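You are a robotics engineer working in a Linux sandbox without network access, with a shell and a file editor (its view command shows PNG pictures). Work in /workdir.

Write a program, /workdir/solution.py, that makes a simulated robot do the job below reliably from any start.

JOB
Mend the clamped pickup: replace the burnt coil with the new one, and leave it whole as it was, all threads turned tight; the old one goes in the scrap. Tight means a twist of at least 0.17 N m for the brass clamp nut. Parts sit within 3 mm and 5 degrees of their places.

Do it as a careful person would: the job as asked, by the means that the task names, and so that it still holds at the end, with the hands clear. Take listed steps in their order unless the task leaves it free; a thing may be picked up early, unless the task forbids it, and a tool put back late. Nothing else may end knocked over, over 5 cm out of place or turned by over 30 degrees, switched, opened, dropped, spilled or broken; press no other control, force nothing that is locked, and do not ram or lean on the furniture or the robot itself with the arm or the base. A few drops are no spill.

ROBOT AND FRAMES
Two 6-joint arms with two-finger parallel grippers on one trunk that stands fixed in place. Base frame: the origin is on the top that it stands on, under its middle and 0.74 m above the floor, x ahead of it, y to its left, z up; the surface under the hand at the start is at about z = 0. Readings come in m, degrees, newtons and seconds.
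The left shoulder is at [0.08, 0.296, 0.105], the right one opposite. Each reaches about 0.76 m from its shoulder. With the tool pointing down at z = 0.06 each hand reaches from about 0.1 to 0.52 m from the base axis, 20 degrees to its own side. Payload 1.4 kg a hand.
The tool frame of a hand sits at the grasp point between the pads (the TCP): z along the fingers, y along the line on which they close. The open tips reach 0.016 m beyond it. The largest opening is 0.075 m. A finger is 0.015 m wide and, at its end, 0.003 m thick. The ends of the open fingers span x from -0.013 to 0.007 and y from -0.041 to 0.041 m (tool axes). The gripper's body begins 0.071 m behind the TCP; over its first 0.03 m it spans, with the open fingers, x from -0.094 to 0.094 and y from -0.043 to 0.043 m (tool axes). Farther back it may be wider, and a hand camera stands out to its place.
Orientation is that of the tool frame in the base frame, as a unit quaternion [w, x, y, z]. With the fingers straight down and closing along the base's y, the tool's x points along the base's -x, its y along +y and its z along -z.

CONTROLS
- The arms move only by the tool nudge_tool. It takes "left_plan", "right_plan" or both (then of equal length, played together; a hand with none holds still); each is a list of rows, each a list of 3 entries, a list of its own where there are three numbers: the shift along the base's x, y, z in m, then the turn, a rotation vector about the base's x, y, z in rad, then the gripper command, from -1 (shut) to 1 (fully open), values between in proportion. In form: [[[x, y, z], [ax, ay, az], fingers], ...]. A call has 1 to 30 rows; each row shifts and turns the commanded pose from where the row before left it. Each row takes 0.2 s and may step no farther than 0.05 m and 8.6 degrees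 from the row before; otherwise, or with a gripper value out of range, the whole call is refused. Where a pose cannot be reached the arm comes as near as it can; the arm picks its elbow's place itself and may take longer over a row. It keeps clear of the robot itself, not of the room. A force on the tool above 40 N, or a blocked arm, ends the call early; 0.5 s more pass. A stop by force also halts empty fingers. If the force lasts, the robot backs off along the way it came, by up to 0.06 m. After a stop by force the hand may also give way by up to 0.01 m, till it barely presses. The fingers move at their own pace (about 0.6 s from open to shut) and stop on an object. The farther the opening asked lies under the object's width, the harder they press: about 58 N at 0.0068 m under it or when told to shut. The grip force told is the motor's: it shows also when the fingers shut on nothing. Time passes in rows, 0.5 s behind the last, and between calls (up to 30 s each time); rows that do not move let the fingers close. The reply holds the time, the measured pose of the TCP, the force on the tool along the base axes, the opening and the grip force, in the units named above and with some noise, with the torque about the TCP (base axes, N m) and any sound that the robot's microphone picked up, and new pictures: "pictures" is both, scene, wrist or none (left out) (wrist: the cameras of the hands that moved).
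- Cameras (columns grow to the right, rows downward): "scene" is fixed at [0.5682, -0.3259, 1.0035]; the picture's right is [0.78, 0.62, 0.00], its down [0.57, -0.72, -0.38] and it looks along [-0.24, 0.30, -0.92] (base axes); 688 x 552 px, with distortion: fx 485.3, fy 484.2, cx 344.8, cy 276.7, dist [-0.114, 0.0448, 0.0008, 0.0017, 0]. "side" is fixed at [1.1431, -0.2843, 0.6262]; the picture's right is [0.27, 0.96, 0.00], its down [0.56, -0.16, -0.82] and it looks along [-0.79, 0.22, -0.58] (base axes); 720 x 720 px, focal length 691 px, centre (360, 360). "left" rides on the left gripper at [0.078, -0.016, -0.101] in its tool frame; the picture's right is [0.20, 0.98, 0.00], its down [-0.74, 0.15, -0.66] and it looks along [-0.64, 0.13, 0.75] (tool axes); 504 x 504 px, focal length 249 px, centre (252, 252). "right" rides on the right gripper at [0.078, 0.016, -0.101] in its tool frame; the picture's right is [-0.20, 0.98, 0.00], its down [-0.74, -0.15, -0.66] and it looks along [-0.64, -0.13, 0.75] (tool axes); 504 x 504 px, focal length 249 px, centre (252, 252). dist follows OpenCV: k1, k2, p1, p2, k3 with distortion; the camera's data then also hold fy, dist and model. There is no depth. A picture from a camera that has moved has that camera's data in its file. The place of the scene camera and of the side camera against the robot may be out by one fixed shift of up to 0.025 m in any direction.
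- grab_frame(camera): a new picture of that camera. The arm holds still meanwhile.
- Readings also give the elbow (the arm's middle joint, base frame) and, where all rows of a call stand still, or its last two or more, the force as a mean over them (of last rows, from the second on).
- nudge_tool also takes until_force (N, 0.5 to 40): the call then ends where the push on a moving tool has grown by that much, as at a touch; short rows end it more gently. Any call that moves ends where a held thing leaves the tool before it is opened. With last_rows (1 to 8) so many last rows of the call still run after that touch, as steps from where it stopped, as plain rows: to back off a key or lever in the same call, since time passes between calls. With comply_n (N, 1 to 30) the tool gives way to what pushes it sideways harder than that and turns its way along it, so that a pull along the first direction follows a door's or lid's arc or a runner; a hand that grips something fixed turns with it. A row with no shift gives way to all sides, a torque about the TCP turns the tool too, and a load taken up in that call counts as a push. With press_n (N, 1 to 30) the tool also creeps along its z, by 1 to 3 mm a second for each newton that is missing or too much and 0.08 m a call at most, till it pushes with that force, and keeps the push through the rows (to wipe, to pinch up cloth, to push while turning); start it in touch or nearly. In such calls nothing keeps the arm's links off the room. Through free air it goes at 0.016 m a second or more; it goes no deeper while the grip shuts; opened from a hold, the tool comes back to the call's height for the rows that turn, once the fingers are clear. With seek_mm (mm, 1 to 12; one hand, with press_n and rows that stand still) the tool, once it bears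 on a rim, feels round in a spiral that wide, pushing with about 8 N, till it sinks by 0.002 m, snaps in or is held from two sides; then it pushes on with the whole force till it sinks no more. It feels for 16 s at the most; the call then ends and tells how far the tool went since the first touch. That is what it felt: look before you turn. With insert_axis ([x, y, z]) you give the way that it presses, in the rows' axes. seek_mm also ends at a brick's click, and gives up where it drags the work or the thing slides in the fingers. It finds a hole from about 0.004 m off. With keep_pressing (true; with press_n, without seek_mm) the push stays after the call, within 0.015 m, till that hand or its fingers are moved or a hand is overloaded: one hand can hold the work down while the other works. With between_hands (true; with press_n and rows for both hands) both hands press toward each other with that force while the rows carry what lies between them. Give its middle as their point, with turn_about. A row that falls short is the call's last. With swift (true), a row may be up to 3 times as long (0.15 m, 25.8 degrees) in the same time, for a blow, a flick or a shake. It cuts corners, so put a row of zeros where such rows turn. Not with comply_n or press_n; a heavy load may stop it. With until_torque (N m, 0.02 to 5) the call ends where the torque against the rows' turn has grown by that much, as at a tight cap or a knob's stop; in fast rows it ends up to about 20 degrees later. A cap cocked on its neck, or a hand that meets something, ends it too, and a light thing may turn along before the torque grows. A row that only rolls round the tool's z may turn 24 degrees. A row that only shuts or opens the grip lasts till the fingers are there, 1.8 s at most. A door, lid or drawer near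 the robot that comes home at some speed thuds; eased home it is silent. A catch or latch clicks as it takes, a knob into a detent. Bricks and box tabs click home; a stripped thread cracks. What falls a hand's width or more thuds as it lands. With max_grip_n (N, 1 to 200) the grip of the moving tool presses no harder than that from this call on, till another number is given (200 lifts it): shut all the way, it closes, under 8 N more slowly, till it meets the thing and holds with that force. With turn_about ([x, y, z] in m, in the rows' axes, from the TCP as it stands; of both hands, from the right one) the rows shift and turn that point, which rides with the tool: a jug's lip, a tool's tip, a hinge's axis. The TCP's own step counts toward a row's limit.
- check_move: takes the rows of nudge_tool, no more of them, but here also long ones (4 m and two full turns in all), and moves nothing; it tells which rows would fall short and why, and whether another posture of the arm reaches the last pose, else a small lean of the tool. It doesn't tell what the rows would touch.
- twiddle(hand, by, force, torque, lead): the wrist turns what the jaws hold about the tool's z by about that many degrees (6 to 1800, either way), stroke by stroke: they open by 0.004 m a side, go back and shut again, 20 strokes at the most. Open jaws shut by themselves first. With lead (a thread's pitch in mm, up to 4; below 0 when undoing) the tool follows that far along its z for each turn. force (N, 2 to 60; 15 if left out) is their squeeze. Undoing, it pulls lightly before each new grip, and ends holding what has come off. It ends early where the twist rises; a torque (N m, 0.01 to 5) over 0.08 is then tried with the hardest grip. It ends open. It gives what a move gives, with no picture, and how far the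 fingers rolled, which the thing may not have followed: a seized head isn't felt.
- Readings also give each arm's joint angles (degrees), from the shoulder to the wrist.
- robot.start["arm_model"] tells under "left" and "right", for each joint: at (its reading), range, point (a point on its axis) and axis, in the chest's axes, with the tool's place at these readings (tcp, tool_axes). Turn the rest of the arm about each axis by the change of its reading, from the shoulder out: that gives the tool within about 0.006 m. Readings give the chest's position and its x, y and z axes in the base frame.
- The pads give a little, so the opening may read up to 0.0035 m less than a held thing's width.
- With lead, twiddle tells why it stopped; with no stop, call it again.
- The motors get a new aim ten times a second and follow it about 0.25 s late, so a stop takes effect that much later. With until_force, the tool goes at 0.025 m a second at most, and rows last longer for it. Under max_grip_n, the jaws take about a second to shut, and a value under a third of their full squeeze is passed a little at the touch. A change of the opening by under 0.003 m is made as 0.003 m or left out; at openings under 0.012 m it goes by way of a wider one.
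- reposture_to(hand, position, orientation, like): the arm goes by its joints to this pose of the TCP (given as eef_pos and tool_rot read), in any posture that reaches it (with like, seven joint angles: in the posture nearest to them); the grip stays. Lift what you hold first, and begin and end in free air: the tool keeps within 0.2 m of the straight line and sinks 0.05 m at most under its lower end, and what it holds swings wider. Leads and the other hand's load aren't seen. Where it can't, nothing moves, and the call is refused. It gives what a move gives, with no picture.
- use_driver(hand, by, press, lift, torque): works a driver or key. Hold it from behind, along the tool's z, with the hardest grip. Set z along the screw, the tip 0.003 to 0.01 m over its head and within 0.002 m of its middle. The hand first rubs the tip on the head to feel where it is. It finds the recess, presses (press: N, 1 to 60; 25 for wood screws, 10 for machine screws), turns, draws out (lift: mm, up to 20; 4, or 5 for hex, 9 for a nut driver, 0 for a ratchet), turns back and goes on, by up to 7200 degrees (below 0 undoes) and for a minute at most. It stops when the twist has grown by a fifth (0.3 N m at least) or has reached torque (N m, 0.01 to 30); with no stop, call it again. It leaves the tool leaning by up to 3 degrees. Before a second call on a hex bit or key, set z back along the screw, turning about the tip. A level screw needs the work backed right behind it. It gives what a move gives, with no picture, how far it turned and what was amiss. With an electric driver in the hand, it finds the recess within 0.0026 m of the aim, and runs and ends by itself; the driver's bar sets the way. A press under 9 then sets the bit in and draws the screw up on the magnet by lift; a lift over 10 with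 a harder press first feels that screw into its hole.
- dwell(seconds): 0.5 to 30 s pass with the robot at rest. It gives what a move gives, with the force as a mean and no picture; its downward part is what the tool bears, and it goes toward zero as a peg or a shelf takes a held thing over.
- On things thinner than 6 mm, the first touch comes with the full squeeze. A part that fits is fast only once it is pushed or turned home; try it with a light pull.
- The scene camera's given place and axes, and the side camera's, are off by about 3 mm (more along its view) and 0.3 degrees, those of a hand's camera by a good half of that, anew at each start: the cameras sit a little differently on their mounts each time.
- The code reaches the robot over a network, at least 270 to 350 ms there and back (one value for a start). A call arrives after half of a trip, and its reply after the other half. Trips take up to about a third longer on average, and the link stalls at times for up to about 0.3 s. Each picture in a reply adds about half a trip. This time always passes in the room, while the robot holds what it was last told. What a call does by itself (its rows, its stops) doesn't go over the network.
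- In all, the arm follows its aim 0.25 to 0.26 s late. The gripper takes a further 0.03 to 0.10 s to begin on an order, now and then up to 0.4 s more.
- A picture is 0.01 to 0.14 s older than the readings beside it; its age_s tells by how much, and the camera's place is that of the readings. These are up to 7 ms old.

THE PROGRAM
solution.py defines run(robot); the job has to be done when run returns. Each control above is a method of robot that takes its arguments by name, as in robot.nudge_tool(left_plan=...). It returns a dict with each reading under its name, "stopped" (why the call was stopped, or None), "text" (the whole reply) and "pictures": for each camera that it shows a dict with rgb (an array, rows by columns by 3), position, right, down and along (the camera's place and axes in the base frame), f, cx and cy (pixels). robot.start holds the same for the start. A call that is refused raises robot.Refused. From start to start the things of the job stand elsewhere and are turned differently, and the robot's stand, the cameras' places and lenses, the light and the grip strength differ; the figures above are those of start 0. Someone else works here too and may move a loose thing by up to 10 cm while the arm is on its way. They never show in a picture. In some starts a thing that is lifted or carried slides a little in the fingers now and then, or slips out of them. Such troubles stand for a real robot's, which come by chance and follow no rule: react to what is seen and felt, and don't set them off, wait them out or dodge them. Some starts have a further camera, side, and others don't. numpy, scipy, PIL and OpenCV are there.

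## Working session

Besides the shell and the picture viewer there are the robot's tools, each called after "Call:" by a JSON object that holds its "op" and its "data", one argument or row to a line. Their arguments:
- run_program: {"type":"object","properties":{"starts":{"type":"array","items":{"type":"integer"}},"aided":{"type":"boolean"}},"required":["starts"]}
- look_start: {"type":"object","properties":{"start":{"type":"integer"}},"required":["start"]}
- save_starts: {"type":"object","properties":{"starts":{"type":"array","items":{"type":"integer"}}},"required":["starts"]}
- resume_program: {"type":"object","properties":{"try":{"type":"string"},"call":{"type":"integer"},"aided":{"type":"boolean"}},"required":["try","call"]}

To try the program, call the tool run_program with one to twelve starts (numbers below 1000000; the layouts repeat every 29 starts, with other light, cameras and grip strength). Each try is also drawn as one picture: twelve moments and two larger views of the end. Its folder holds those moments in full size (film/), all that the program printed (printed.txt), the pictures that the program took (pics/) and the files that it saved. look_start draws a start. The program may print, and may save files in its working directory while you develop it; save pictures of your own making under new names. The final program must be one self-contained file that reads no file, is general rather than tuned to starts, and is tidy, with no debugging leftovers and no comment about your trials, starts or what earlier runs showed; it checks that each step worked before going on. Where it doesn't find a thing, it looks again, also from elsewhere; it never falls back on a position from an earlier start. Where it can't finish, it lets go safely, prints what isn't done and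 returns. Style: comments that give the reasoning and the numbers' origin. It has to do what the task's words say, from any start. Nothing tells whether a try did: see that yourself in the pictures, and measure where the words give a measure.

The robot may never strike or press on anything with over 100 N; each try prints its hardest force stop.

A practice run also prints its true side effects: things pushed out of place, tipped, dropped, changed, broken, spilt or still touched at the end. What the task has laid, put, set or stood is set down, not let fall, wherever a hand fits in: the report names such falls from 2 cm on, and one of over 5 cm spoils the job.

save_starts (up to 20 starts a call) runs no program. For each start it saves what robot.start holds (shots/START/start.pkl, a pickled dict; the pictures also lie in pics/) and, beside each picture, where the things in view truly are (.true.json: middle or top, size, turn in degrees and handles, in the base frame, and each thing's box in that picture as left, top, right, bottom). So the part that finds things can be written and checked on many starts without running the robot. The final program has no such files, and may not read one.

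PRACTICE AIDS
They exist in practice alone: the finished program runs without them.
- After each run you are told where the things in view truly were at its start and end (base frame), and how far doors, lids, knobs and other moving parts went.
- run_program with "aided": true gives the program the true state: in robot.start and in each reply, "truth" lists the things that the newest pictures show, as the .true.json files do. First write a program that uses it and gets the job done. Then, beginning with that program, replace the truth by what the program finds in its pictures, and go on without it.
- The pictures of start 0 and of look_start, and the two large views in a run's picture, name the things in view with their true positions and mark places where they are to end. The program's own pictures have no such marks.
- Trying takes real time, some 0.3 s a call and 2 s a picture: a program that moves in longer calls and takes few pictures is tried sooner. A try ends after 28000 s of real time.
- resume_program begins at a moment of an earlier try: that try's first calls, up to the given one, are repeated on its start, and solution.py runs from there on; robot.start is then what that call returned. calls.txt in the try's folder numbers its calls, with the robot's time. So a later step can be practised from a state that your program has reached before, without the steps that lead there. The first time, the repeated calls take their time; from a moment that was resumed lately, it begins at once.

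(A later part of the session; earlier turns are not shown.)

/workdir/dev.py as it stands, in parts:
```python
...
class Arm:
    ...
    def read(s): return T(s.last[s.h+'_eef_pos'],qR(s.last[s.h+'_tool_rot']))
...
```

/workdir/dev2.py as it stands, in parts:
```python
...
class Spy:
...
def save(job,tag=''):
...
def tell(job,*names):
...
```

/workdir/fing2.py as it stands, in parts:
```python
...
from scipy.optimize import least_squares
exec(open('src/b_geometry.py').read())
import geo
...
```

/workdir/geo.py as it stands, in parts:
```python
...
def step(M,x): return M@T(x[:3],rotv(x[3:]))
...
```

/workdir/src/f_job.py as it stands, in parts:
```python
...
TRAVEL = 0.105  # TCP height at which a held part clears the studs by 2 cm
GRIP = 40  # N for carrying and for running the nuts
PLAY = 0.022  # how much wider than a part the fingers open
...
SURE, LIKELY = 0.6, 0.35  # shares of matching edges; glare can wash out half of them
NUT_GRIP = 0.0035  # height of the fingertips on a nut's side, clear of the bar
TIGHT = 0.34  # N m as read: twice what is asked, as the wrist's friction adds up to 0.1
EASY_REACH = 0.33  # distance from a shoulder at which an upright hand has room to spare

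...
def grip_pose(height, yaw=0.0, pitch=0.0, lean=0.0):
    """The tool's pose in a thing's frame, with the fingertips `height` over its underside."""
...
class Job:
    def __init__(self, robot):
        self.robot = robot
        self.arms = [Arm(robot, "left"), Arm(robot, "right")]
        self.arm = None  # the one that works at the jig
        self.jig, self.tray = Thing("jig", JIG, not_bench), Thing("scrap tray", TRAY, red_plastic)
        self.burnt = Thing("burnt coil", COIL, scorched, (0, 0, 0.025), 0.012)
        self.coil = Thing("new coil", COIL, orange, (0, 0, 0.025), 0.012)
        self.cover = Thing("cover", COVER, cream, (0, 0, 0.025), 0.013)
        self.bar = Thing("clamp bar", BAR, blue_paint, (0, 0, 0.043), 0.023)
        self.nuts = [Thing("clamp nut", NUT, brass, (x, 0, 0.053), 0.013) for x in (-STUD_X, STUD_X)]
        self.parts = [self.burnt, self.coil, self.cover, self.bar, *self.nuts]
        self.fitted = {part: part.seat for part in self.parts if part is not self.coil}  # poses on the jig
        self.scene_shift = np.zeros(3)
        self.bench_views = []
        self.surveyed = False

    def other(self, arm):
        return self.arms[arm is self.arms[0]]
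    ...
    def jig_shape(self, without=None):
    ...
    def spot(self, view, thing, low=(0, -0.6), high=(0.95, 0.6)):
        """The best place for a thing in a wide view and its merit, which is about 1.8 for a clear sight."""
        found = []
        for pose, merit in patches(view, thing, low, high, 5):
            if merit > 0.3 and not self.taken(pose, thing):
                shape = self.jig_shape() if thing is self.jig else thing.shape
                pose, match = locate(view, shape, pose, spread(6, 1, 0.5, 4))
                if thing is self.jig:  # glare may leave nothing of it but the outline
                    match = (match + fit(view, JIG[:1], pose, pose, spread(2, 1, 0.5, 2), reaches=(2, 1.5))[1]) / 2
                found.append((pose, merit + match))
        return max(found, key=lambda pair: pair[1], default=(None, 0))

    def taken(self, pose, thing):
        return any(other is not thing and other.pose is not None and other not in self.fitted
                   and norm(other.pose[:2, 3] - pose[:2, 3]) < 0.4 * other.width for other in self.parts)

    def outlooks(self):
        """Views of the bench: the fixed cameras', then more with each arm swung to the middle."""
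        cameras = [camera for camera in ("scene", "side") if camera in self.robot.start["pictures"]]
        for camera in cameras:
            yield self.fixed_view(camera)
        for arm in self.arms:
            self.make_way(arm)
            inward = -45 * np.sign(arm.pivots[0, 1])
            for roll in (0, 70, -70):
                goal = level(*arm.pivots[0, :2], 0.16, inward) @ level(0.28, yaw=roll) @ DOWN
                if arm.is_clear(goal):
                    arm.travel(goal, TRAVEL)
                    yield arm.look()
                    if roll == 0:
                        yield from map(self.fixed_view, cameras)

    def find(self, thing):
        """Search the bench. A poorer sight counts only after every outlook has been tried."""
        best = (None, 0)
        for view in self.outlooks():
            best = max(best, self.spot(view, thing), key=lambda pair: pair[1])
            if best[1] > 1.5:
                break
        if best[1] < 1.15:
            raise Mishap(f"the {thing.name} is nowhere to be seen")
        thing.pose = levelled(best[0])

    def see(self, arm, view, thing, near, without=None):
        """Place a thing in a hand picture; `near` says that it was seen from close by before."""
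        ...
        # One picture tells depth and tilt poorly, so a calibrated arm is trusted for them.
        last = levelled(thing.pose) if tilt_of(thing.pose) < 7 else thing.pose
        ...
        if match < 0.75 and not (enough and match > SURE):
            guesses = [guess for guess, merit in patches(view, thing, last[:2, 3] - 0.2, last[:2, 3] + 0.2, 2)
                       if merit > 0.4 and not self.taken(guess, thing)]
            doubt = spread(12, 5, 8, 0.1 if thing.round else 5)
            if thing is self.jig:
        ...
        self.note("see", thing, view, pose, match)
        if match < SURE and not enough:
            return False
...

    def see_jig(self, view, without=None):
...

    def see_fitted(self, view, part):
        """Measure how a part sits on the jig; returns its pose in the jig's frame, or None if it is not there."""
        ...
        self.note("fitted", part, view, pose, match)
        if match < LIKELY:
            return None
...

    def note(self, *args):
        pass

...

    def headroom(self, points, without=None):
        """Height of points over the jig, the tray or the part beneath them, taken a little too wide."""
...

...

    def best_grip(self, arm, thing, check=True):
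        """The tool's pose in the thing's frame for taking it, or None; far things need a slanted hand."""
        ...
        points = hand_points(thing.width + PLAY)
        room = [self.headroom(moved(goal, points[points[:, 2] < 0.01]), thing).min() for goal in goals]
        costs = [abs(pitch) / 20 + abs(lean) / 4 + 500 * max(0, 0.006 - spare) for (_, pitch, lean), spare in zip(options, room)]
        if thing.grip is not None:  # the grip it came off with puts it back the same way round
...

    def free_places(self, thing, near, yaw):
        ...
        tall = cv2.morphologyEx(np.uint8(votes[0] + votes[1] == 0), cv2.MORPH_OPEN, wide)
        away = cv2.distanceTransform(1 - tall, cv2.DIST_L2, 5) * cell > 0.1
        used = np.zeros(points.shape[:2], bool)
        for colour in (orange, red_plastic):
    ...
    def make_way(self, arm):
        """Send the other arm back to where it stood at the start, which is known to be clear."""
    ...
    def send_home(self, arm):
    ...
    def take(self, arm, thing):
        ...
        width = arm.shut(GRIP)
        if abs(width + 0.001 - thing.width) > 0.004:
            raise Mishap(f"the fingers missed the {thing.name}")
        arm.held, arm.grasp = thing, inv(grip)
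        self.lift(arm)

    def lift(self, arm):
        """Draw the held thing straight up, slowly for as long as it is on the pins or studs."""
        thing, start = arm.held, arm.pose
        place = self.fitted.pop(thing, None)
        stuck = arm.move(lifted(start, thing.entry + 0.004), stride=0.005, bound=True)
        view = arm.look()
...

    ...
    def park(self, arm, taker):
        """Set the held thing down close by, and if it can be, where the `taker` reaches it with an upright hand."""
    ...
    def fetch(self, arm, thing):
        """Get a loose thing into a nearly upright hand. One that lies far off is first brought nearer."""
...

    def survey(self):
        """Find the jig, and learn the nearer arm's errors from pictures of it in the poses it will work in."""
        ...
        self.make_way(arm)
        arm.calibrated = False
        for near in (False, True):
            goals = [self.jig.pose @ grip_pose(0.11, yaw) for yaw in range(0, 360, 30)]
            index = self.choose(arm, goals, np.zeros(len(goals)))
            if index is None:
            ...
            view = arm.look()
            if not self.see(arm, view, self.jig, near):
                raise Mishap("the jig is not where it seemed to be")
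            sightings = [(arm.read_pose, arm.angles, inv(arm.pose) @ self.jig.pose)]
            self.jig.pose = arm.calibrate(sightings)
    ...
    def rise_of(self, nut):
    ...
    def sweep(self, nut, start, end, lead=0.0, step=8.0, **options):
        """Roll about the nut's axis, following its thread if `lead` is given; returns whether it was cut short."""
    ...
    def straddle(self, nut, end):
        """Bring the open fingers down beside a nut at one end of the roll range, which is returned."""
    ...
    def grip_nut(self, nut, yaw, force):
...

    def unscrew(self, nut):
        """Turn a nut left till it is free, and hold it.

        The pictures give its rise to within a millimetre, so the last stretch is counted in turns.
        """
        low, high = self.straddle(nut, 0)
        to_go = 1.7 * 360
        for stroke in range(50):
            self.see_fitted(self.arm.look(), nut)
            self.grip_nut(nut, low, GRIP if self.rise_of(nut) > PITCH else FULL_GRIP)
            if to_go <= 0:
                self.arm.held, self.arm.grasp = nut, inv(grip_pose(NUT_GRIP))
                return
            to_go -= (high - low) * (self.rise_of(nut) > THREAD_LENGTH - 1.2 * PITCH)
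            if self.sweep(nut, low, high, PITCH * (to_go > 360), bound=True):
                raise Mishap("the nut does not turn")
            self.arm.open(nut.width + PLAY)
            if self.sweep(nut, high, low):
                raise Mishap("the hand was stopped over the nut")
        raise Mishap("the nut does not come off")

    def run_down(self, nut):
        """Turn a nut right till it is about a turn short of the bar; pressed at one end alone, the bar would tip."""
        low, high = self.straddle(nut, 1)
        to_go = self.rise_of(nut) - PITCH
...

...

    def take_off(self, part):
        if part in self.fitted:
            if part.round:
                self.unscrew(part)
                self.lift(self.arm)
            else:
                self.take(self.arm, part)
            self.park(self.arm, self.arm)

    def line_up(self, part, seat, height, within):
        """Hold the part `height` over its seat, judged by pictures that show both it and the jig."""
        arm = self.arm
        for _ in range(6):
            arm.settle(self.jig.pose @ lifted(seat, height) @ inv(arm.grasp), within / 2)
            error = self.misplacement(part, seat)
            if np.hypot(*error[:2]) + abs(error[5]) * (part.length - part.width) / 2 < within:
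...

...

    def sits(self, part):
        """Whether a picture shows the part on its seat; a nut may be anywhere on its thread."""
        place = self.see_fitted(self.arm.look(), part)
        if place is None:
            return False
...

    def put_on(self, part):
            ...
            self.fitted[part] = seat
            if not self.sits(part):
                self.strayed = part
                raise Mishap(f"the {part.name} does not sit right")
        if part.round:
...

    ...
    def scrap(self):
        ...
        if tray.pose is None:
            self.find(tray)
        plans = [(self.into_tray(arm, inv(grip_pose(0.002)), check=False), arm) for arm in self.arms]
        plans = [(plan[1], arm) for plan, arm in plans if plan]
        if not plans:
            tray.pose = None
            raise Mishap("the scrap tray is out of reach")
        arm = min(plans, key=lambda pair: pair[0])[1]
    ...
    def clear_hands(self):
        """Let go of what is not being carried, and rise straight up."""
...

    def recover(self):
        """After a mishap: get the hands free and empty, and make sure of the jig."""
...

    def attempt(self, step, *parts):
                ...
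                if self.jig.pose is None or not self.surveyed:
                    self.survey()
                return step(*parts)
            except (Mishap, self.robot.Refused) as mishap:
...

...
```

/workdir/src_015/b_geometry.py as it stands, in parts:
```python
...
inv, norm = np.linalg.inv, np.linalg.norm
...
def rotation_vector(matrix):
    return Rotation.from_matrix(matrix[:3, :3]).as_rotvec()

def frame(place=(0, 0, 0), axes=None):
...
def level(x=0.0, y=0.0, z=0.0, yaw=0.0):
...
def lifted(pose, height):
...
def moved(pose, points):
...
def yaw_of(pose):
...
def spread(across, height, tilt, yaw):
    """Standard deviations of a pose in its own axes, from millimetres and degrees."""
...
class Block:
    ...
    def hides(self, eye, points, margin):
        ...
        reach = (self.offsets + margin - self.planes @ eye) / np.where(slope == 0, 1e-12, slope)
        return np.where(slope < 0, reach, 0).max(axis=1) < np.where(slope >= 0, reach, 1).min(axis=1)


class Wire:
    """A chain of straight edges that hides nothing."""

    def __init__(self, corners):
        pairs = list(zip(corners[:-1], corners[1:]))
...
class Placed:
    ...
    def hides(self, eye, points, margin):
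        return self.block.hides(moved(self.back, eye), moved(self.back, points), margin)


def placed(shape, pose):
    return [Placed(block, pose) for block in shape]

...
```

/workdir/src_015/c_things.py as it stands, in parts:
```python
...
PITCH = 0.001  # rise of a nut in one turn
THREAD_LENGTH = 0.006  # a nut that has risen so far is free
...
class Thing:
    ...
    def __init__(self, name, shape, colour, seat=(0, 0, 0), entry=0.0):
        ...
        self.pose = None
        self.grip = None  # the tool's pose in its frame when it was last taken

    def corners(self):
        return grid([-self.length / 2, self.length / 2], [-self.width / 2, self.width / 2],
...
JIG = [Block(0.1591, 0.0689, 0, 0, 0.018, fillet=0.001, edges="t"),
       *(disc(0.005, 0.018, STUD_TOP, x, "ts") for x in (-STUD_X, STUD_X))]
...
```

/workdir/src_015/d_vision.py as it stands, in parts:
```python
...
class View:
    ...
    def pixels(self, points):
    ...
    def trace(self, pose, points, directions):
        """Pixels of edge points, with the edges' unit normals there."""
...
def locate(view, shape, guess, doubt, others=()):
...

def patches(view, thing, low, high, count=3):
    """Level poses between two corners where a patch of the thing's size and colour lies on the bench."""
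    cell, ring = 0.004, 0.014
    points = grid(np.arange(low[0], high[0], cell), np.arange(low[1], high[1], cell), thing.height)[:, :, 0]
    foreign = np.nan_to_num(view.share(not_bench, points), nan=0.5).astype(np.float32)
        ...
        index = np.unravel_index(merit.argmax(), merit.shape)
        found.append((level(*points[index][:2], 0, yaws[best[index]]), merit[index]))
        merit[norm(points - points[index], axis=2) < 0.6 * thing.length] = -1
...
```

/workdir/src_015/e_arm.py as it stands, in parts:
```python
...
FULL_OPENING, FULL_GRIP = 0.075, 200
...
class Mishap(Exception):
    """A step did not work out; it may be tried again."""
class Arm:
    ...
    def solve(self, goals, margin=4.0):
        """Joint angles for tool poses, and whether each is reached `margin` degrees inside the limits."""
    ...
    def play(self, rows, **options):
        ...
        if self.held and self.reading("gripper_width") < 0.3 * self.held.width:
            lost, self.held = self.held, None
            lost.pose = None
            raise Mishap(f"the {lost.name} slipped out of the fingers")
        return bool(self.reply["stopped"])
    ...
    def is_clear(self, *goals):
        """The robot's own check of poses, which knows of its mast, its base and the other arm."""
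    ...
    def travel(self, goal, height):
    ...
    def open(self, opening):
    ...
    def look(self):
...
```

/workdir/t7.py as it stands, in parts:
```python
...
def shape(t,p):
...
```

```bash
cd /workdir; cat > lg.sh <<'EOF'
#!/bin/bash
# lg.sh run from to [pattern]
awk -v a=$2 -v b=$3 '{ if (match($0,/\[[0-9]+\]/)) n=substr($0,RSTART+1,RLENGTH-2)+0; if (n>=a && n<=b) print }' runs/$1/log.txt | grep -E "${4:-.}" | sed -E -e 's/ t=[0-9.]+//' -e 's/ M=\[[^]]*\]//' -e 's/<attempt//; s/<run//' -e 's/stopped in row ([0-9]+) \([a-z ]*\): (the )?(.{14}).*/STOP\1 \3/' -e 's/  +/ /g' | cut -c1-${W:-140}
EOF
chmod +x lg.sh; grep -nE "MISHAP|===" runs/016_start0/log.txt | head -8; ./lg.sh 016_start0 255 285
```

```text
125:=== state 132 0 taking off the clamp nut
303:=== state 304 1 taking off the clamp nut
323:=== state 323 2 taking off the clamp bar
347:=== state 346 3 taking off the cover
357:      MISHAP the burnt coil slipped out of the fingers
364:=== state 358 4 taking off the burnt coil
640:      MISHAP the new coil does not go on
868:      MISHAP the new coil does not go on
 [255] see jig 0.97 at [ 121.3 -134.6 -0.1] yaw 136.5 tilt 0.3
 [255] fitted clamp nut 0.83 at [ 76.3 -91.9 57.9] yaw 136.5 tilt 0.2 rel [62.1 -0.3 57.9 0.1 0. 0. ]
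[256] settle<grip_nut<unscrew r p=[ 73.4 -70.6 85.3] F=[0.8, 1.2, -0.5] w=0.0461 j7=100.4
[257] shut<grip_nut<unscrew r p=[ 73.4 -71.1 85.2] F=[0.3, -1.0, 0.7] w=0.0239 j7=100.4
[258] sweep<unscrew<take_off r p=[ 68.6 -75.2 81.2] F=[0.9, 0.1, -0.4] w=0.0239 j7=2.7
[259] open<unscrew<take_off r p=[ 68.6 -75. 81.1] F=[-0.1, -1.7, -0.5] w=0.0469 j7=2.4
[260] sweep<unscrew<take_off r p=[ 74.5 -70.4 86.4] F=[1.9, 1.5, 0.3] w=0.0469 j7=99.7
 [261] see jig 0.98 at [ 121.2 -134.4 0.1] yaw 136.8 tilt 0.3
 [261] fitted clamp nut 0.91 at [ 75.9 -91.9 58.2] yaw 136.8 tilt 0.3 rel [62.1 -0.1 58.1 0. 0. -0. ]
[262] settle<grip_nut<unscrew r p=[ 74.1 -71.6 85.6] F=[-0.1, -1.3, -0.4] w=0.0469 j7=100.1
[263] shut<grip_nut<unscrew r p=[ 73.7 -71.3 85.5] F=[1.2, 1.1, 0.5] w=0.0226 j7=100.6
[264] sweep<unscrew<take_off r p=[ 68.9 -74.7 81.1] F=[0.7, 2.8, 9.1] w=0.0224 j7=2.6
[265] open<unscrew<take_off r p=[ 69. -75.8 79.7] F=[0.4, -0.7, 1.2] w=0.0464 j7=2.4
[266] sweep<unscrew<take_off r p=[ 76. -71.8 84.5] F=[0.2, 1.7, 1.2] w=0.0464 j7=98.9
 [267] see jig 0.98 at [ 121.6 -134.8 -0. ] yaw 136.4 tilt 0.3
 [267] fitted clamp nut 0.90 at [ 76.6 -92.1 58.6] yaw 136.4 tilt 0.2 rel [62.1 -0.2 58.5 0.1 0. -0. ]
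[268] settle<grip_nut<unscrew r p=[ 74.6 -71.1 86.1] F=[1.2, 0.7, -1.6] w=0.0464 j7=100.0
[269] shut<grip_nut<unscrew r p=[ 74.3 -71.4 87. ] F=[0.5, 0.6, 1.2] w=0.0239 j7=100.2
[270] sweep<unscrew<take_off r p=[ 68.8 -74.1 82.8] F=[-0.1, 0.4, -0.7] w=0.0239 j7=3.0
[271] open<unscrew<take_off r p=[ 68.7 -74.1 82.8] F=[0.6, -0.5, 0.4] w=0.0469 j7=2.9
[272] sweep<unscrew<take_off r p=[ 75.3 -71.4 85.6] F=[0.8, 1.9, 0.9] w=0.0469 j7=99.3
 [273] see jig 0.98 at [ 120.9 -134.5 -0.1] yaw 136.5 tilt 0.3
 [273] fitted clamp nut 0.84 at [ 75.8 -91.9 58.8] yaw 136.5 tilt 0.2 rel [62.1 -0.2 58.8 0. 0. 0. ]
[274] settle<grip_nut<unscrew r p=[ 74.3 -71.9 86.3] F=[2.4, 1.9, 1.6] w=0.0469 j7=99.9
[275] settle<grip_nut<unscrew r p=[ 73.5 -71.7 86. ] F=[-0.5, -0.9, -1.1] w=0.0469 j7=100.4
[276] shut<grip_nut<unscrew r p=[ 72.4 -71. 86.1] F=[1.7, 1.6, 0.8] w=0.0232 j7=100.9
[277] sweep<unscrew<take_off r p=[ 68.5 -76.1 81.7] F=[0.4, 0.7, 0.4] w=0.0226 j7=2.8
[278] open<unscrew<take_off r p=[ 68.9 -76. 81.7] F=[-0.3, -2.3, -0.5] w=0.0466 j7=2.5
[279] sweep<unscrew<take_off r p=[ 74.1 -70.7 86.3] F=[-0.7, -2.2, -1.5] w=0.0466 j7=99.9
 [280] see jig 0.98 at [ 121.5 -134.6 -0.2] yaw 136.4 tilt 0.3
 [280] fitted clamp nut 0.83 at [ 76.5 -91.9 59. ] yaw 136.4 tilt 0.3 rel [62.1 -0.2 59.1 0. 0. 0. ]
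[281] settle<grip_nut<unscrew r p=[ 74.1 -70.6 86.4] F=[-0.1, 1.0, 0.2] w=0.0466 j7=100.1
[282] shut<grip_nut<unscrew r p=[ 73.2 -71. 86.3] F=[0.1, -1.5, -0.3] w=0.0238 j7=100.2
[283] sweep<unscrew<take_off r p=[ 69. -74.8 82. ] F=[-0.4, -0.9, 2.5] w=0.0238 j7=2.3
[284] open<unscrew<take_off r p=[ 69.2 -74.7 81.2] F=[-0.2, -1.8, 0.2] w=0.0468 j7=2.4
[285] sweep<unscrew<take_off r p=[ 74.8 -70.4 86.3] F=[1.0, 2.6, 1.5] w=0.0468 j7=99.7
```

```bash
cd /workdir; grep -E "MISHAP|===" runs/016_start28/log.txt | head -12; n=$(grep -B3 -m1 "did not come off" runs/016_start28/log.txt | grep -oE "^\[[0-9]+" | tail -1 | tr -d '['); echo $n; ./lg.sh 016_start28 0 $((n+3)) "fitted" | awk '{printf "%s:%s:%s ", $1,$5,$(NF-3)}'; echo; ./lg.sh 016_start28 $((n-6)) $((n+6)); ./lg.sh 016_start28 478 490
```

```text
      MISHAP the clamp nut did not come off
=== state 239 0 taking off the clamp nut
=== state 335 1 taking off the clamp nut
=== state 352 2 taking off the clamp bar
=== state 371 3 taking off the cover
=== state 388 4 taking off the burnt coil
=== state 417 5 fitting the new coil
=== state 442 6 fitting the cover
=== state 467 7 fitting the clamp bar
      MISHAP the right hand cannot get at the clamp nut
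      MISHAP the right hand cannot get at the clamp nut
      MISHAP the right hand cannot get at the clamp nut
201
[71]:0.80:-0. [73]:0.69:-0. [79]:0.71:0. [86]:0.72:0. [92]:0.74:0. [98]:0.70:-0. [104]:0.72:-0. [110]:0.71:0. [117]:0.65:-0. [124]:0.80:0. [132]:0.56:-0. [138]:0.55:-0. [145]:0.66:0. [153]:0.77:-0. [160]:0.71:0. [166]:0.72:-0. [174]:0.77:-0. [180]:0.68:0. [187]:0.83:0. [195]:0.77:-0. 
 [195] see jig 0.78 at [ 114.8 -149. -0.1] yaw 2.8 tilt 0.1
 [195] fitted clamp nut 0.77 at [ 52.9 -152. 59.8] yaw 2.8 tilt 0.1 rel [-62. 0. 59.9 -0. 0. 0. ]
[196] settle<grip_nut<unscrew r p=[ 51.1 -148.9 81.1] F=[0.0, -1.8, -1.2] w=0.0466 j7=55.0
[197] shut<grip_nut<unscrew r p=[ 51.3 -149.4 81. ] F=[1.6, -1.8, 0.0] w=0.0226 j7=55.0
[198] lift<take_off r p=[ 55.9 -145.1 93.8] F=[2.2, -1.4, -14.0] w=0.0226 j7=55.2
 [199] held clamp nut 0.81 at [ 57.5 -147.4 71.5] yaw 22.6 tilt 1.3
 [199] see jig 0.52 at [ 120. -146. 0.] yaw 1.0 tilt 0.1
[200] lift<take_off r p=[ 50.1 -148.5 82.9] F=[-1.1, 0.8, -7.2] w=0.0226 j7=55.4
[201] open<lift<take_off r p=[ 47.3 -152.9 83.8] F=[0.7, 0.7, -1.1] w=0.0466 j7=55.3
 MISHAP the clamp nut did not come off
[202] clear_hands<recover r p=[ 47.2 -153.5 107.5] F=[-0.4, -1.4, -1.4] w=0.0466 j7=55.2
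[204] travel<straddle<unscrew r p=[ 49.8 -148.3 100.3] F=[-0.6, -0.8, -0.3] w=0.0466 j7=91.8
 [205] see jig 0.74 at [ 114.3 -148. 0.2] yaw 2.3 tilt 0.0
 [205] fitted clamp nut 0.71 at [ 52.5 -150.2 59.1] yaw 2.3 tilt 0.1 rel [-61.9 0.2 59. -0. 0. -0. ]
[206] settle<straddle<unscrew r p=[ 50.1 -147.3 80.6] F=[-0.7, -0.2, 1.1] w=0.0466 j7=92.5
 [207] see jig 0.71 at [ 113.8 -147.5 0.2] yaw 2.5 tilt 0.1
 [207] fitted clamp nut 0.68 at [ 52. -150. 58.9] yaw 2.5 tilt 0.1 rel [-61.9 0.2 58.7 -0. 0. 0. ]
[478] check right hand would fall short: row 3 (row 3: the arm would meet the robot's body; short by 0.069 m and 0.0 degrees; no clear postu
[479] check right hand would fall short: row 3 (row 3: the arm would meet the robot's body; short by 0.022 m and 0.0 degrees; no clear postu
 MISHAP the right hand cannot get at the clamp nut
[480] clear_hands<recover r p=[ 112.2 -146.9 106.5] F=[0.4, -0.2, -1.7] w=0.0463 j7=54.2
[481] check right hand would fall short: row 3 (row 3: the arm would meet the robot's body; short by 0.085 m and 1.0 degrees; no clear postu
[482] check right hand would fall short: row 3 (row 3: the arm would meet the robot's body; short by 0.032 m and 0.0 degrees; no clear postu
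[483] check right hand would fall short: row 2, 3 (row 2: the arm would meet the robot's body; short by 0.021 m and 19.0 degrees; no clear p
[484] check right hand would fall short: row 3 (row 3: the arm would meet the robot's body; short by 0.021 m and 0.0 degrees; no clear postu
[485] check right hand would fall short: row 2, 3 (row 2: the arm would meet the robot's body; short by 0.011 m and 10.0 degrees; no clear p
[486] check right hand would fall short: row 3 (row 3: the arm would meet the robot's body; short by 0.013 m and 0.0 degrees; no clear postu
[487] check right hand would fall short: row 3 (row 3: the arm would meet the robot's body; short by 0.042 m and 0.0 degrees; no clear postu
[488] check right hand would fall short: row 2, 3 (row 2: the arm would meet the robot's body; short by 0.004 m and 1.0 degrees; no clear po
[489] check right hand would fall short: row 2, 3 (row 2: the arm would meet the robot's body; short by 0.004 m and 3.0 degrees; no clear po
[490] check right hand would fall short: row 3 (row 3: the arm would meet the robot's body; short by 0.034 m and 0.0 degrees; no clear postu
```

```bash
cd /workdir; ./lg.sh 016_start0 350 360; ./lg.sh 016_start28 0 240 "fitted" | sed -E 's/.*rel \[ ?[-0-9.]+ +[-0-9.]+ +([-0-9.]+).*/\1/' | tr '\n' ' '; echo; ./lg.sh 016_start28 66 84 "sweep|shut"; for r in 1 5; do echo; ./lg.sh 016_start$r 0 2000 "fitted clamp nut|===" | sed -E 's/.*rel \[ ?[-0-9.]+ +[-0-9.]+ +([-0-9.]+).*/\1/; s/=== state ([0-9]+).*/|\1|/' | tr '\n' ' '; done
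```

```text
[350] settle<take<take_off r p=[ 120.5 -116.7 66.3] F=[-0.7, -0.7, 0.6] w=0.053 j7=-54.7
 [351] see jig 0.91 at [ 121. -134.7 1.1] yaw 136.3 tilt 0.2
[352] settle<take<take_off r p=[ 116.8 -116.7 48.1] F=[0.4, -0.4, 1.0] w=0.053 j7=-53.9
[353] settle<take<take_off r p=[ 117.6 -117.9 46.8] F=[0.4, 0.7, 0.5] w=0.053 j7=-53.7
[354] settle<take<take_off r p=[ 118.5 -117.5 47.1] F=[-1.0, 0.0, -0.7] w=0.053 j7=-53.5
[355] shut<take<take_off r p=[ 118.7 -118. 47. ] F=[0.1, 1.8, -0.3] w=0.0292 j7=-53.5
[356] lift<take<take_off r p=[ 121.1 -116.1 63.1] F=[-0.9, 1.2, 0.5] w=0.0043 j7=-53.8 STOP5 held thing lef
 MISHAP the burnt coil slipped out of the fingers
[357] open<clear_hands<recover r p=[ 121.2 -116. 63.2] F=[0.7, 0.3, 0.0] w=0.0466 j7=-53.8
[358] clear_hands<recover r p=[ 120.7 -116.3 107.6] F=[1.5, 0.0, -0.9] w=0.0466 j7=-53.8
 truth potting jig [0.134, -0.131, 0.033] -43.0 0
 truth new coil [0.553, -0.064, 0.016] 44.0 0
 truth burnt coil [0.135, -0.131, 0.032] -43.0 0
 truth coil board [0.454, -0.003, 0.005] 9.0 0
=== state 358 4 taking off the burnt coil
52.3 52.4 52.9 53.9 54.2 53.7 54.3 54.5 54.7 56.4 55.3 55.8 56.4 57.9 58.1 58.2 58.7 58.9 59.6 59.9 59. 58.7 58.6 58.5 58.4 
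[75] shut<grip_nut<unscrew r p=[ 51.2 -149.1 73.1] F=[-0.4, -2.9, 1.6] w=0.0223 j7=55.2
[76] sweep<unscrew<take_off r p=[ 54.5 -148. 73.5] F=[-0.9, 2.5, 5.1] w=0.0221 j7=-40.6
[78] sweep<unscrew<take_off r p=[ 51.3 -147.5 73. ] F=[0.3, 1.7, 1.0] w=0.0463 j7=54.6
[82] shut<grip_nut<unscrew r p=[ 52.8 -149. 74.2] F=[-0.5, 0.0, 0.0] w=0.0235 j7=54.9
[83] sweep<unscrew<take_off r p=[ 53.5 -147.5 74.5] F=[0.2, 1.4, 1.4] w=0.0235 j7=-40.1

52.7 53. 52.7 53.4 53.8 54.4 55.1 55.8 57.2 57.1 57.4 57.9 58.3 58.2 58.6 |130| 52.1 52.3 53.3 54. 54.1 55.3 55.4 56.1 56.8 57.2 57.9 57.5 58. 57.9 57.7 |233| |251| |269| |288| |332| |355| |398| 59.9 58.4 58.3 58. 57.1 56.6 56. 55.4 55. 54.2 |492| 58.3 58.9 59.1 58.4 58.1 57.3 56.7 56.2 55.8 54.8 54.6 |599| 53.9 54.6 53.9 53.9 53.8 53.6 53.8 53.4 54.2 52.9 54. 54.6 54.3 54.4 |823| |851| 
52.3 52.5 53.1 53.6 54.3 54.9 55.5 56.1 56.7 57.3 58.2 58. 58.1 58.1 |124| 52.8 53. 53.3 54.3 55.1 55.9 56.3 57.1 57.6 58.4 58.7 58.8 59.8 |224| |242| |259| |277| |359| |392| |424| 58.8 59.2 59.3 59.2 58.5 57.7 57.4 56.8 55.8 55.3 54.9 54.1 |526| 58.9 58.2 59.4 58.7 58. 57.4 57.1 56.3 55.5 54.8 54.1 |609| 54.6 55. 54.2 54.6 53.9 55.2 52. 53.1 51.7 52.9 51.9 52.5 51.6 |845| |873| 
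```

View /workdir/runs/016_start1/film.png

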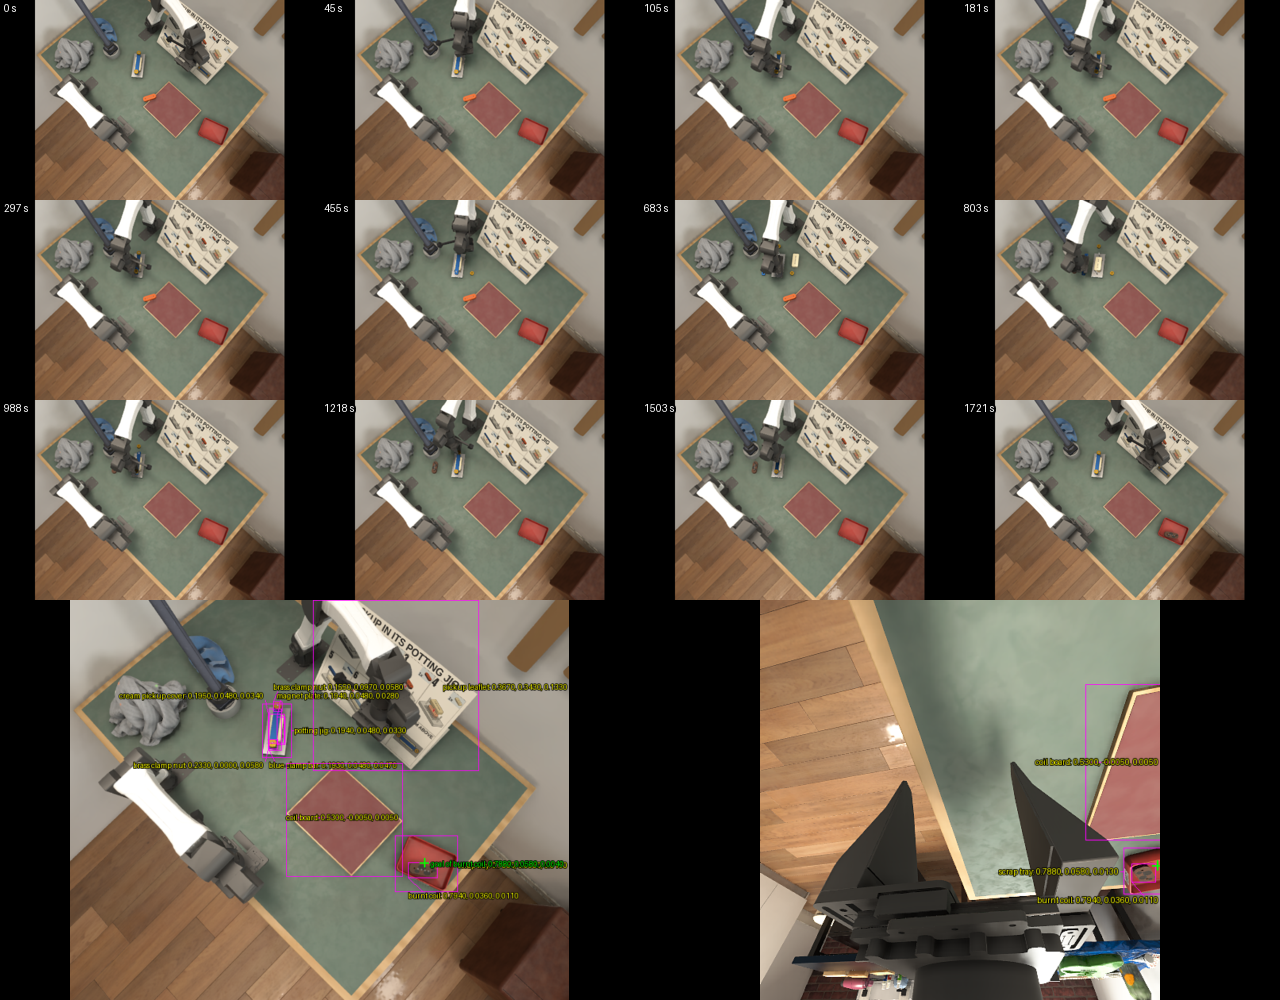

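```bash
cd /workdir; cat > ed.py <<'EOF'
class Ed:
    def __init__(s,p): s.p=p; s.s=open(p).read()
    def rep(s,a,b,n=1):
        assert s.s.count(a)==n,(s.s.count(a),a)
        s.s=s.s.replace(a,b)
    def between(s,start,end,new):
        assert s.s.count(start)==1,(s.s.count(start),start)
        i=s.s.index(start); j=s.s.index(end,i+1) if end else len(s.s)
        s.s=s.s[:i]+new+s.s[j:]
    def __enter__(s): return s
    def __exit__(s,t,v,tb):
        if t is None: open(s.p,'w').write(s.s)
EOF
python - <<'EOF'
from ed import Ed
with Ed('src/b_geometry.py') as e:
    e.rep('''np.where(slope >= 0, reach, 1).min(axis=1)
''','''np.where(slope >= 0, reach, 1).min(axis=1)

    def headroom(self, points):
        """Height of the points over this block, taken 4 mm too wide."""
        over = (abs(points[..., :2] - self.centre) < self.size / 2 + 0.004).all(axis=-1)
        return np.where(over, points[..., 2] - self.top, np.inf)
''')
    e.rep('''moved(self.back, points), margin)
''','''moved(self.back, points), margin)

    def headroom(self, points):
        return self.block.headroom(moved(self.back, points))
''')
with Ed('src/d_vision.py') as e:
    e.rep('''def patches(view, thing, low, high, count=3):
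    """Level poses between two corners where a patch of the thing's size and colour lies on the bench."""''','''def patches(view, thing, low, high, count, floor=0.0):
    """Level poses between two corners where a patch of the thing's size and colour lies at height `floor`."""''')
    e.rep("cell), thing.height)[:, :, 0]","cell), floor + thing.height)[:, :, 0]")
    e.rep("level(*points[index][:2], 0, yaws","level(*points[index][:2], floor, yaws")
with Ed('src/e_arm.py') as e:
    e.rep('''            lost, self.held = self.held, None
            lost.pose = None
            raise Mishap(f"the {lost.name} slipped out of the fingers")''','''            lost, self.held = self.held, None
            lost.pose, lost.astray = None, True
            raise Mishap(f"the {lost.name} slipped out of the fingers")''')
with Ed('src/c_things.py') as e:
    e.rep('''last taken
''','''last taken
        self.astray = False  # dropped, or not seen where it was put
''')
    e.rep('''    def corners(self):''','''    def lies_under(self, pose, margin):
        x, y, _ = abs(moved(inv(self.pose), pose[:3, 3]))
        return x < self.length / 2 + margin and y < self.width / 2 + margin

    def corners(self):''')
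with Ed('src/f_job.py') as e:
    e.rep('''EASY_REACH =''','''MAST_ROOM = 0.15  # nearer to the robot's mast than this, the hand cannot turn freely
EASY_REACH =''')
    e.rep('''            guesses = [guess for guess, merit in patches(view, thing, last[:2, 3] - 0.2, last[:2, 3] + 0.2, 2)
''','''            floor = last[2, 3] * (last[2, 3] > 0.015 and thing in self.parts)
            guesses = [guess for guess, merit in patches(view, thing, last[:2, 3] - 0.2, last[:2, 3] + 0.2, 2, floor)
''')
    e.between('    def see_fitted(','    def note(','''    def see_fitted(self, view, part, enough=LIKELY):
        """Measure how a part sits on the jig; returns its pose in the jig's frame, or None if it is not there."""
        self.see_jig(view, without=part)
        others = placed(self.jig_shape(without=part)[len(JIG):], self.jig.pose)
        doubt = spread(0.4, 2.5, 0.4, 0.1) if part.round else spread(1.5, 2.5, 1.5, 1.5)
        pose, match = locate(view, part.shape, part.pose, doubt, others)
        self.note("fitted", part, view, pose, match)
        if match < enough:
            return None
        place = inv(self.jig.pose) @ pose
        # A nut is free only along its stud; the other parts lie flat and have some play sideways.
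        self.fitted[part] = (level(*part.seat[:2, 3], np.clip(place[2, 3] - part.seat[2, 3], 0, THREAD_LENGTH) + part.seat[2, 3])
                             if part.round else level(*place[:2, 3], part.seat[2, 3], yaw_of(place)))
        return place

''')
    e.between('    def headroom(','    def best_grip(','''    def headroom(self, points, without):
        """Height of points over the bench and over all that lies on it."""
        blocks = placed(self.jig_shape(without), self.jig.pose) if self.jig.pose is not None else []
        for thing in (self.tray, *self.parts):
            if thing.pose is not None and thing is not without and thing not in self.fitted:
                blocks += placed(thing.shape[:1], thing.pose)
        return np.min([points[..., 2]] + [block.headroom(points) for block in blocks], axis=0)

    def choose(self, arm, goals, costs, rise=None, check=True):
        """Index of the cheapest tool pose that the arm can come down on, or None."""
        goals = np.array(goals)
        angles, reached = arm.solve(goals)
        above = goals.copy()
        above[:, 2, 3] = np.maximum(TRAVEL, goals[:, 2, 3]) if rise is None else goals[:, 2, 3] + rise
        costs = np.where(reached & arm.solve(above)[1], costs + (angles[:, 5] / 120) ** 4, np.inf)
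        for _ in range(20):
            index = costs.argmin()
            if costs[index] == np.inf:
                break
            if not check or arm.is_clear(above[index], goals[index]):
                return index
            # Poses within 3 cm and 25 degrees of a blocked one are likely to be blocked too.
            change = inv(goals[index]) @ goals
            costs += 3 * ((norm(change[:, :3, 3], axis=1) < 0.03) & (norm(rotation_vector(change), axis=1) < 0.44))
            costs[index] = np.inf
        return None

''')
    e.rep('''        room = [self.headroom(moved(goal, points[points[:, 2] < 0.01]), thing).min() for goal in goals]
''','''        room = self.headroom(np.array([moved(goal, points[points[:, 2] < 0.01]) for goal in goals]), thing).min(axis=1)
''')
    e.rep('''        away = cv2.distanceTransform(1 - tall, cv2.DIST_L2, 5) * cell > 0.1
''','''        away = (cv2.distanceTransform(1 - tall, cv2.DIST_L2, 5) * cell > 0.1) & (norm(points, axis=2) > MAST_ROOM)
''')
    e.between('        for near in (False, True):\n            goals = [self.jig.pose @ grip_pose(0.11','            if not self.see(arm, view, self.jig, near):','''        for near in (False, True):
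            view = self.overlook()
''')
    e.rep('''    def survey(self):''','''    def overlook(self):
        """A picture of the whole jig from the working hand."""
        goals = [self.jig.pose @ grip_pose(0.11, yaw) for yaw in range(0, 360, 30)]
        index = self.choose(self.arm, goals, np.zeros(len(goals)))
        if index is None:
            raise Mishap("the jig is out of reach")
        self.make_way(self.arm)
        self.arm.travel(goals[index], TRAVEL)
        return self.arm.look()

    def survey(self):''')
    e.rep('''        self.make_way(arm)
        arm.calibrated = False''','''        arm.calibrated = False''')
    e.between('    def unscrew(','    def run_down(','''    def unscrew(self, nut):
        """Turn a nut left till it is free, and hold it.

        The turns are counted, with one to spare. Pictures give its rise only to within about
        2 mm, but they tell if the fingers have been slipping.
        """
        to_go = max(THREAD_LENGTH - self.rise_of(nut), 0.5 * PITCH) + PITCH
        low, high = self.straddle(nut, 0)
        for _ in range(50):
            self.see_fitted(self.arm.look(), nut)
            to_go = max(to_go, THREAD_LENGTH - self.rise_of(nut) - 2.5 * PITCH)
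            self.grip_nut(nut, low, GRIP if self.rise_of(nut) > PITCH else FULL_GRIP)
            if to_go <= 0:
                self.arm.held, self.arm.grasp = nut, inv(grip_pose(NUT_GRIP))
                return
            to_go -= PITCH * (high - low) / 360
            if self.sweep(nut, low, high, PITCH * (to_go > PITCH), bound=True):
                raise Mishap("the nut does not turn")
            self.arm.open(nut.width + PLAY)
            if self.sweep(nut, high, low):
                raise Mishap("the hand was stopped over the nut")
        raise Mishap("the nut does not come off")

''')
    e.between('    def take_off(','    def line_up(','''    def take_off(self, part):
        if part not in self.fitted:  # it was dropped, and has only to be out of the way
            if part.pose is None:
                self.find(part)
            if not self.jig.lies_under(part.pose, 0.02):
                return
            self.fetch(self.arm, part)
        elif part.round:
            self.unscrew(part)
            self.lift(self.arm)
        else:
            self.take(self.arm, part)
        self.park(self.arm, self.arm)

''')
    e.rep('''    def sits(self, part):
        """Whether a picture shows the part on its seat; a nut may be anywhere on its thread."""
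        place = self.see_fitted(self.arm.look(), part)
''','''    def sits(self, view, part, enough):
        """Whether a picture shows the part on its seat; a nut may be anywhere on its thread."""
        place = self.see_fitted(view, part, enough)
''')
    e.rep('''            if not self.sits(part):
                self.strayed = part
''','''            if not self.sits(self.arm.look(), part, LIKELY):
                part.astray = True
''')
    e.rep('''            self.find(tray)
        plans''','''            self.find(tray)
        if coil.pose is None:
            self.find(coil)
        if tray.lies_under(coil.pose, -coil.width / 2):
            return
        plans''')
    e.between('    def recover(',None,'''    def trace(self, part):
        """Find out whether a part that went astray is on its seat, askew on the jig, or neither."""
        self.fitted.pop(part, None)
        part.pose = None
        view = self.overlook()
        self.see_jig(view)
        seat = lifted(part.seat, THREAD_LENGTH * part.round)
        if all(norm(other.seat[:2, 3] - seat[:2, 3]) > 0.1 or other.seat[2, 3] < seat[2, 3] for other in self.fitted):
            self.fitted[part] = seat
            self.arm.travel(self.jig.pose @ lifted(seat, part.entry + 0.025) @ inv(frame(inv(self.jig.pose @ seat)[:3, 3]) @ np.eye(4)), TRAVEL) if False else None
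            if self.sits(view, part, SURE):
                part.astray = False
                return
            del self.fitted[part]
            part.pose = self.jig.pose @ lifted(seat, part.entry / 2)
            if not self.see(self.arm, view, part, near=False):
                part.pose = None
        part.astray = False

    def recover(self):
        """After a mishap: get the hands free and empty, and make sure of the jig and of what was dropped."""
        self.clear_hands()
        if self.jig.pose is None:
            self.surveyed = False
            self.find(self.jig)
        for arm in self.arms:
            if arm.held:
                self.park(arm, arm)
        if not self.surveyed:
            self.survey()
        for part in self.parts:
            if part.astray:
                self.trace(part)

    def attempt(self, step, *parts):
        for tries_left in range(5, -1, -1):
            try:
                if tries_left < 5:
                    self.recover()
                return step(*parts)
            except (Mishap, self.robot.Refused) as mishap:
                self.note("say", "MISHAP", mishap)
                if not tries_left:
                    raise
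                print(f"Trying again: {mishap}.")

    def steps(self):
        return [("finding the jig", self.survey),
                *((f"taking off the {part.name}", self.take_off, part) for part in (*self.nuts, self.bar, self.cover, self.burnt)),
                *((f"fitting the {part.name}", self.put_on, part) for part in (self.coil, self.cover, self.bar, *self.nuts)),
                ("tightening the nuts", self.tighten), ("scrapping the burnt coil", self.scrap)]
''')
    e.rep('''            self.arm.travel(self.jig.pose @ lifted(seat, part.entry + 0.025) @ inv(frame(inv(self.jig.pose @ seat)[:3, 3]) @ np.eye(4)), TRAVEL) if False else None
''','')
    e.rep('''        self.surveyed = False
        self.find(self.jig)
        from_afar''','''        if self.surveyed:
            return
        if self.jig.pose is None:
            self.find(self.jig)
        from_afar''')
    e.rep('''            if not self.see(arm, view, self.jig, near):
                raise Mishap("the jig is not where it seemed to be")''','''            if not self.see(arm, view, self.jig, near):
                self.jig.pose = None
                raise Mishap("the jig is not where it seemed to be")''')
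    e.rep('''        if not self.surveyed:
            self.survey()
''','''        self.survey()
''')
with Ed('src/b_geometry.py') as e:
    e.rep("Rotation.from_matrix(matrix[:3, :3])","Rotation.from_matrix(matrix[..., :3, :3])")
EOF
grep -h "fitted" runs/01[56]*/log.txt | grep -v nut | cut -c1-130 | awk '{$1="";print}' | sed -E 's/at \[.*rel//' | sort | column -c 200
```

```text
bash: column: command not found
```

```bash
cd /workdir; python - <<'EOF'
from ed import Ed
with Ed('src/f_job.py') as e:
    e.between('    def trace(','    def recover(','''    def trace(self, part):
        """Look on and around the jig for a part that went astray. Even on its seat it counts as loose."""
        self.fitted.pop(part, None)
        part.pose = None
        view = self.overlook()
        self.see_jig(view)
        top = max([part.seat[2, 3]] + [other.seat[2, 3] + other.height for other in self.fitted if not other.round])
        for place in (lifted(part.seat, THREAD_LENGTH * part.round), level(z=top + 0.005), level()):
            part.pose = self.jig.pose @ place
            if self.see(self.arm, view, part, near=False):
                break
        else:
            part.pose = None
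        part.astray = False

''')
    e.between('    def taken(','    def outlooks(','''    def taken(self, view, pose, thing):
        """Whether what shows at this pose is another part of the same shape."""
        top = moved(pose, UP * thing.height)
        width = thing.width * view.focal[0] / norm(top - view.pose[:3, 3])
        return any(norm(view.pixels(moved(other.pose, UP * other.height)) - view.pixels(top)) < 0.7 * width
                   for other in self.parts if other is not thing and other.shape is thing.shape and other.pose is not None)

''')
    e.rep("not self.taken(pose, thing):","not self.taken(view, pose, thing):")
    e.rep("not self.taken(guess, thing)]","not self.taken(view, guess, thing)]")
    e.rep("if match < SURE and not enough:","if (match < SURE and not enough) or self.taken(view, pose, thing):")
    e.rep('''    def see_fitted(self, view, part, enough=LIKELY):''','''    def see_fitted(self, view, part):''')
    e.rep("if match < enough:","if match < LIKELY:")
    e.rep("def sits(self, view, part, enough):","def sits(self, part):")
    e.rep("self.see_fitted(view, part, enough)","self.see_fitted(self.arm.look(), part)")
    e.rep("self.sits(self.arm.look(), part, LIKELY)","self.sits(part)")
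    e.rep('''        place = self.fitted.pop(thing, None)
        stuck''','''        place = self.fitted.pop(thing, None)
        stuck''')
    e.rep('''            if merit > 0.3 and not self.taken(view, pose, thing):''','''            on_jig = thing is not self.jig and self.jig.pose is not None and self.jig.lies_under(pose, 0)
            if merit > 0.3 and not on_jig and not self.taken(view, pose, thing):''')
    e.rep('''        if best[1] < 1.15:
''','''        if best[1] < 1.15:
            thing.astray = thing in self.parts
''')
    e.rep('''        if abs(width + 0.001 - thing.width) > 0.004:
''','''        if abs(width + 0.001 - thing.width) > 0.004:
            thing.astray = not on_jig
''')
EOF
grep -h "fitted" runs/01[56]*/log.txt | grep -v nut | awk '{$1="";print}' | sed -E 's/at \[.*rel//' | sort | paste - - 
cat > solution.py <<'EOF'
import sys;sys.path.insert(0,'/workdir')
from dev2 import *
def run(robot):
    job=Job(Spy(robot))
    for k,(name,step,*parts) in enumerate(job.steps()):
        job.attempt(step,*parts);tell(job,'jig',*[p.name.split()[-1] for p in parts]);save(job,f'{k} {name}')
    for a in job.arms: job.send_home(a)
    print('done')
EOF
python -c "import dev2"
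```

```text
 fitted clamp bar 0.79  [ 0.2 -0.4 42.6 0.6 0.2 0. ]	 fitted clamp bar 0.87  [-0.7 0.2 42.7 -1. 1.2 -0. ]
 fitted clamp bar 0.90  [ 0. 0.2 42.2 -0. -0.4 -0. ]	 fitted clamp bar 0.93  [-0.4 0. 42.8 0.2 0.1 -0.3]
 fitted clamp bar 0.94  [ 0.1 0. 42.9 0.4 0.1 0.1]	 fitted cover 0.77  [ 0.3 0.2 25.5 0. 0.3 0.4]
 fitted cover 0.87  [ 0.4 0.2 25.2 0.1 0.4 0.4]	 fitted cover 0.89  [-0.7 -0.2 25.1 0.4 -0.3 -0.1]
 fitted cover 0.90  [ 0.6 0.1 24.8 -0.4 -1.1 -0.2]	 fitted cover 0.92  [ 1.1 0.7 24.6 -0. -0.5 0.1]
 fitted new coil 0.97  [ 0.2 0.6 24.3 0.1 -0. -0.1]	 fitted new coil 0.97  [ 0.3 0.1 25.5 0.3 -0.5 0.1]
 fitted new coil 0.98  [-0.6 -0.3 25.3 -0.1 0.4 -0.1]	 fitted new coil 0.99  [ 0.1 0.6 24.6 0.1 -0.4 179.8]
 fitted new coil 1.00  [ -0.1 -0. 25.1 -0.2 0.2 179.7]	
```

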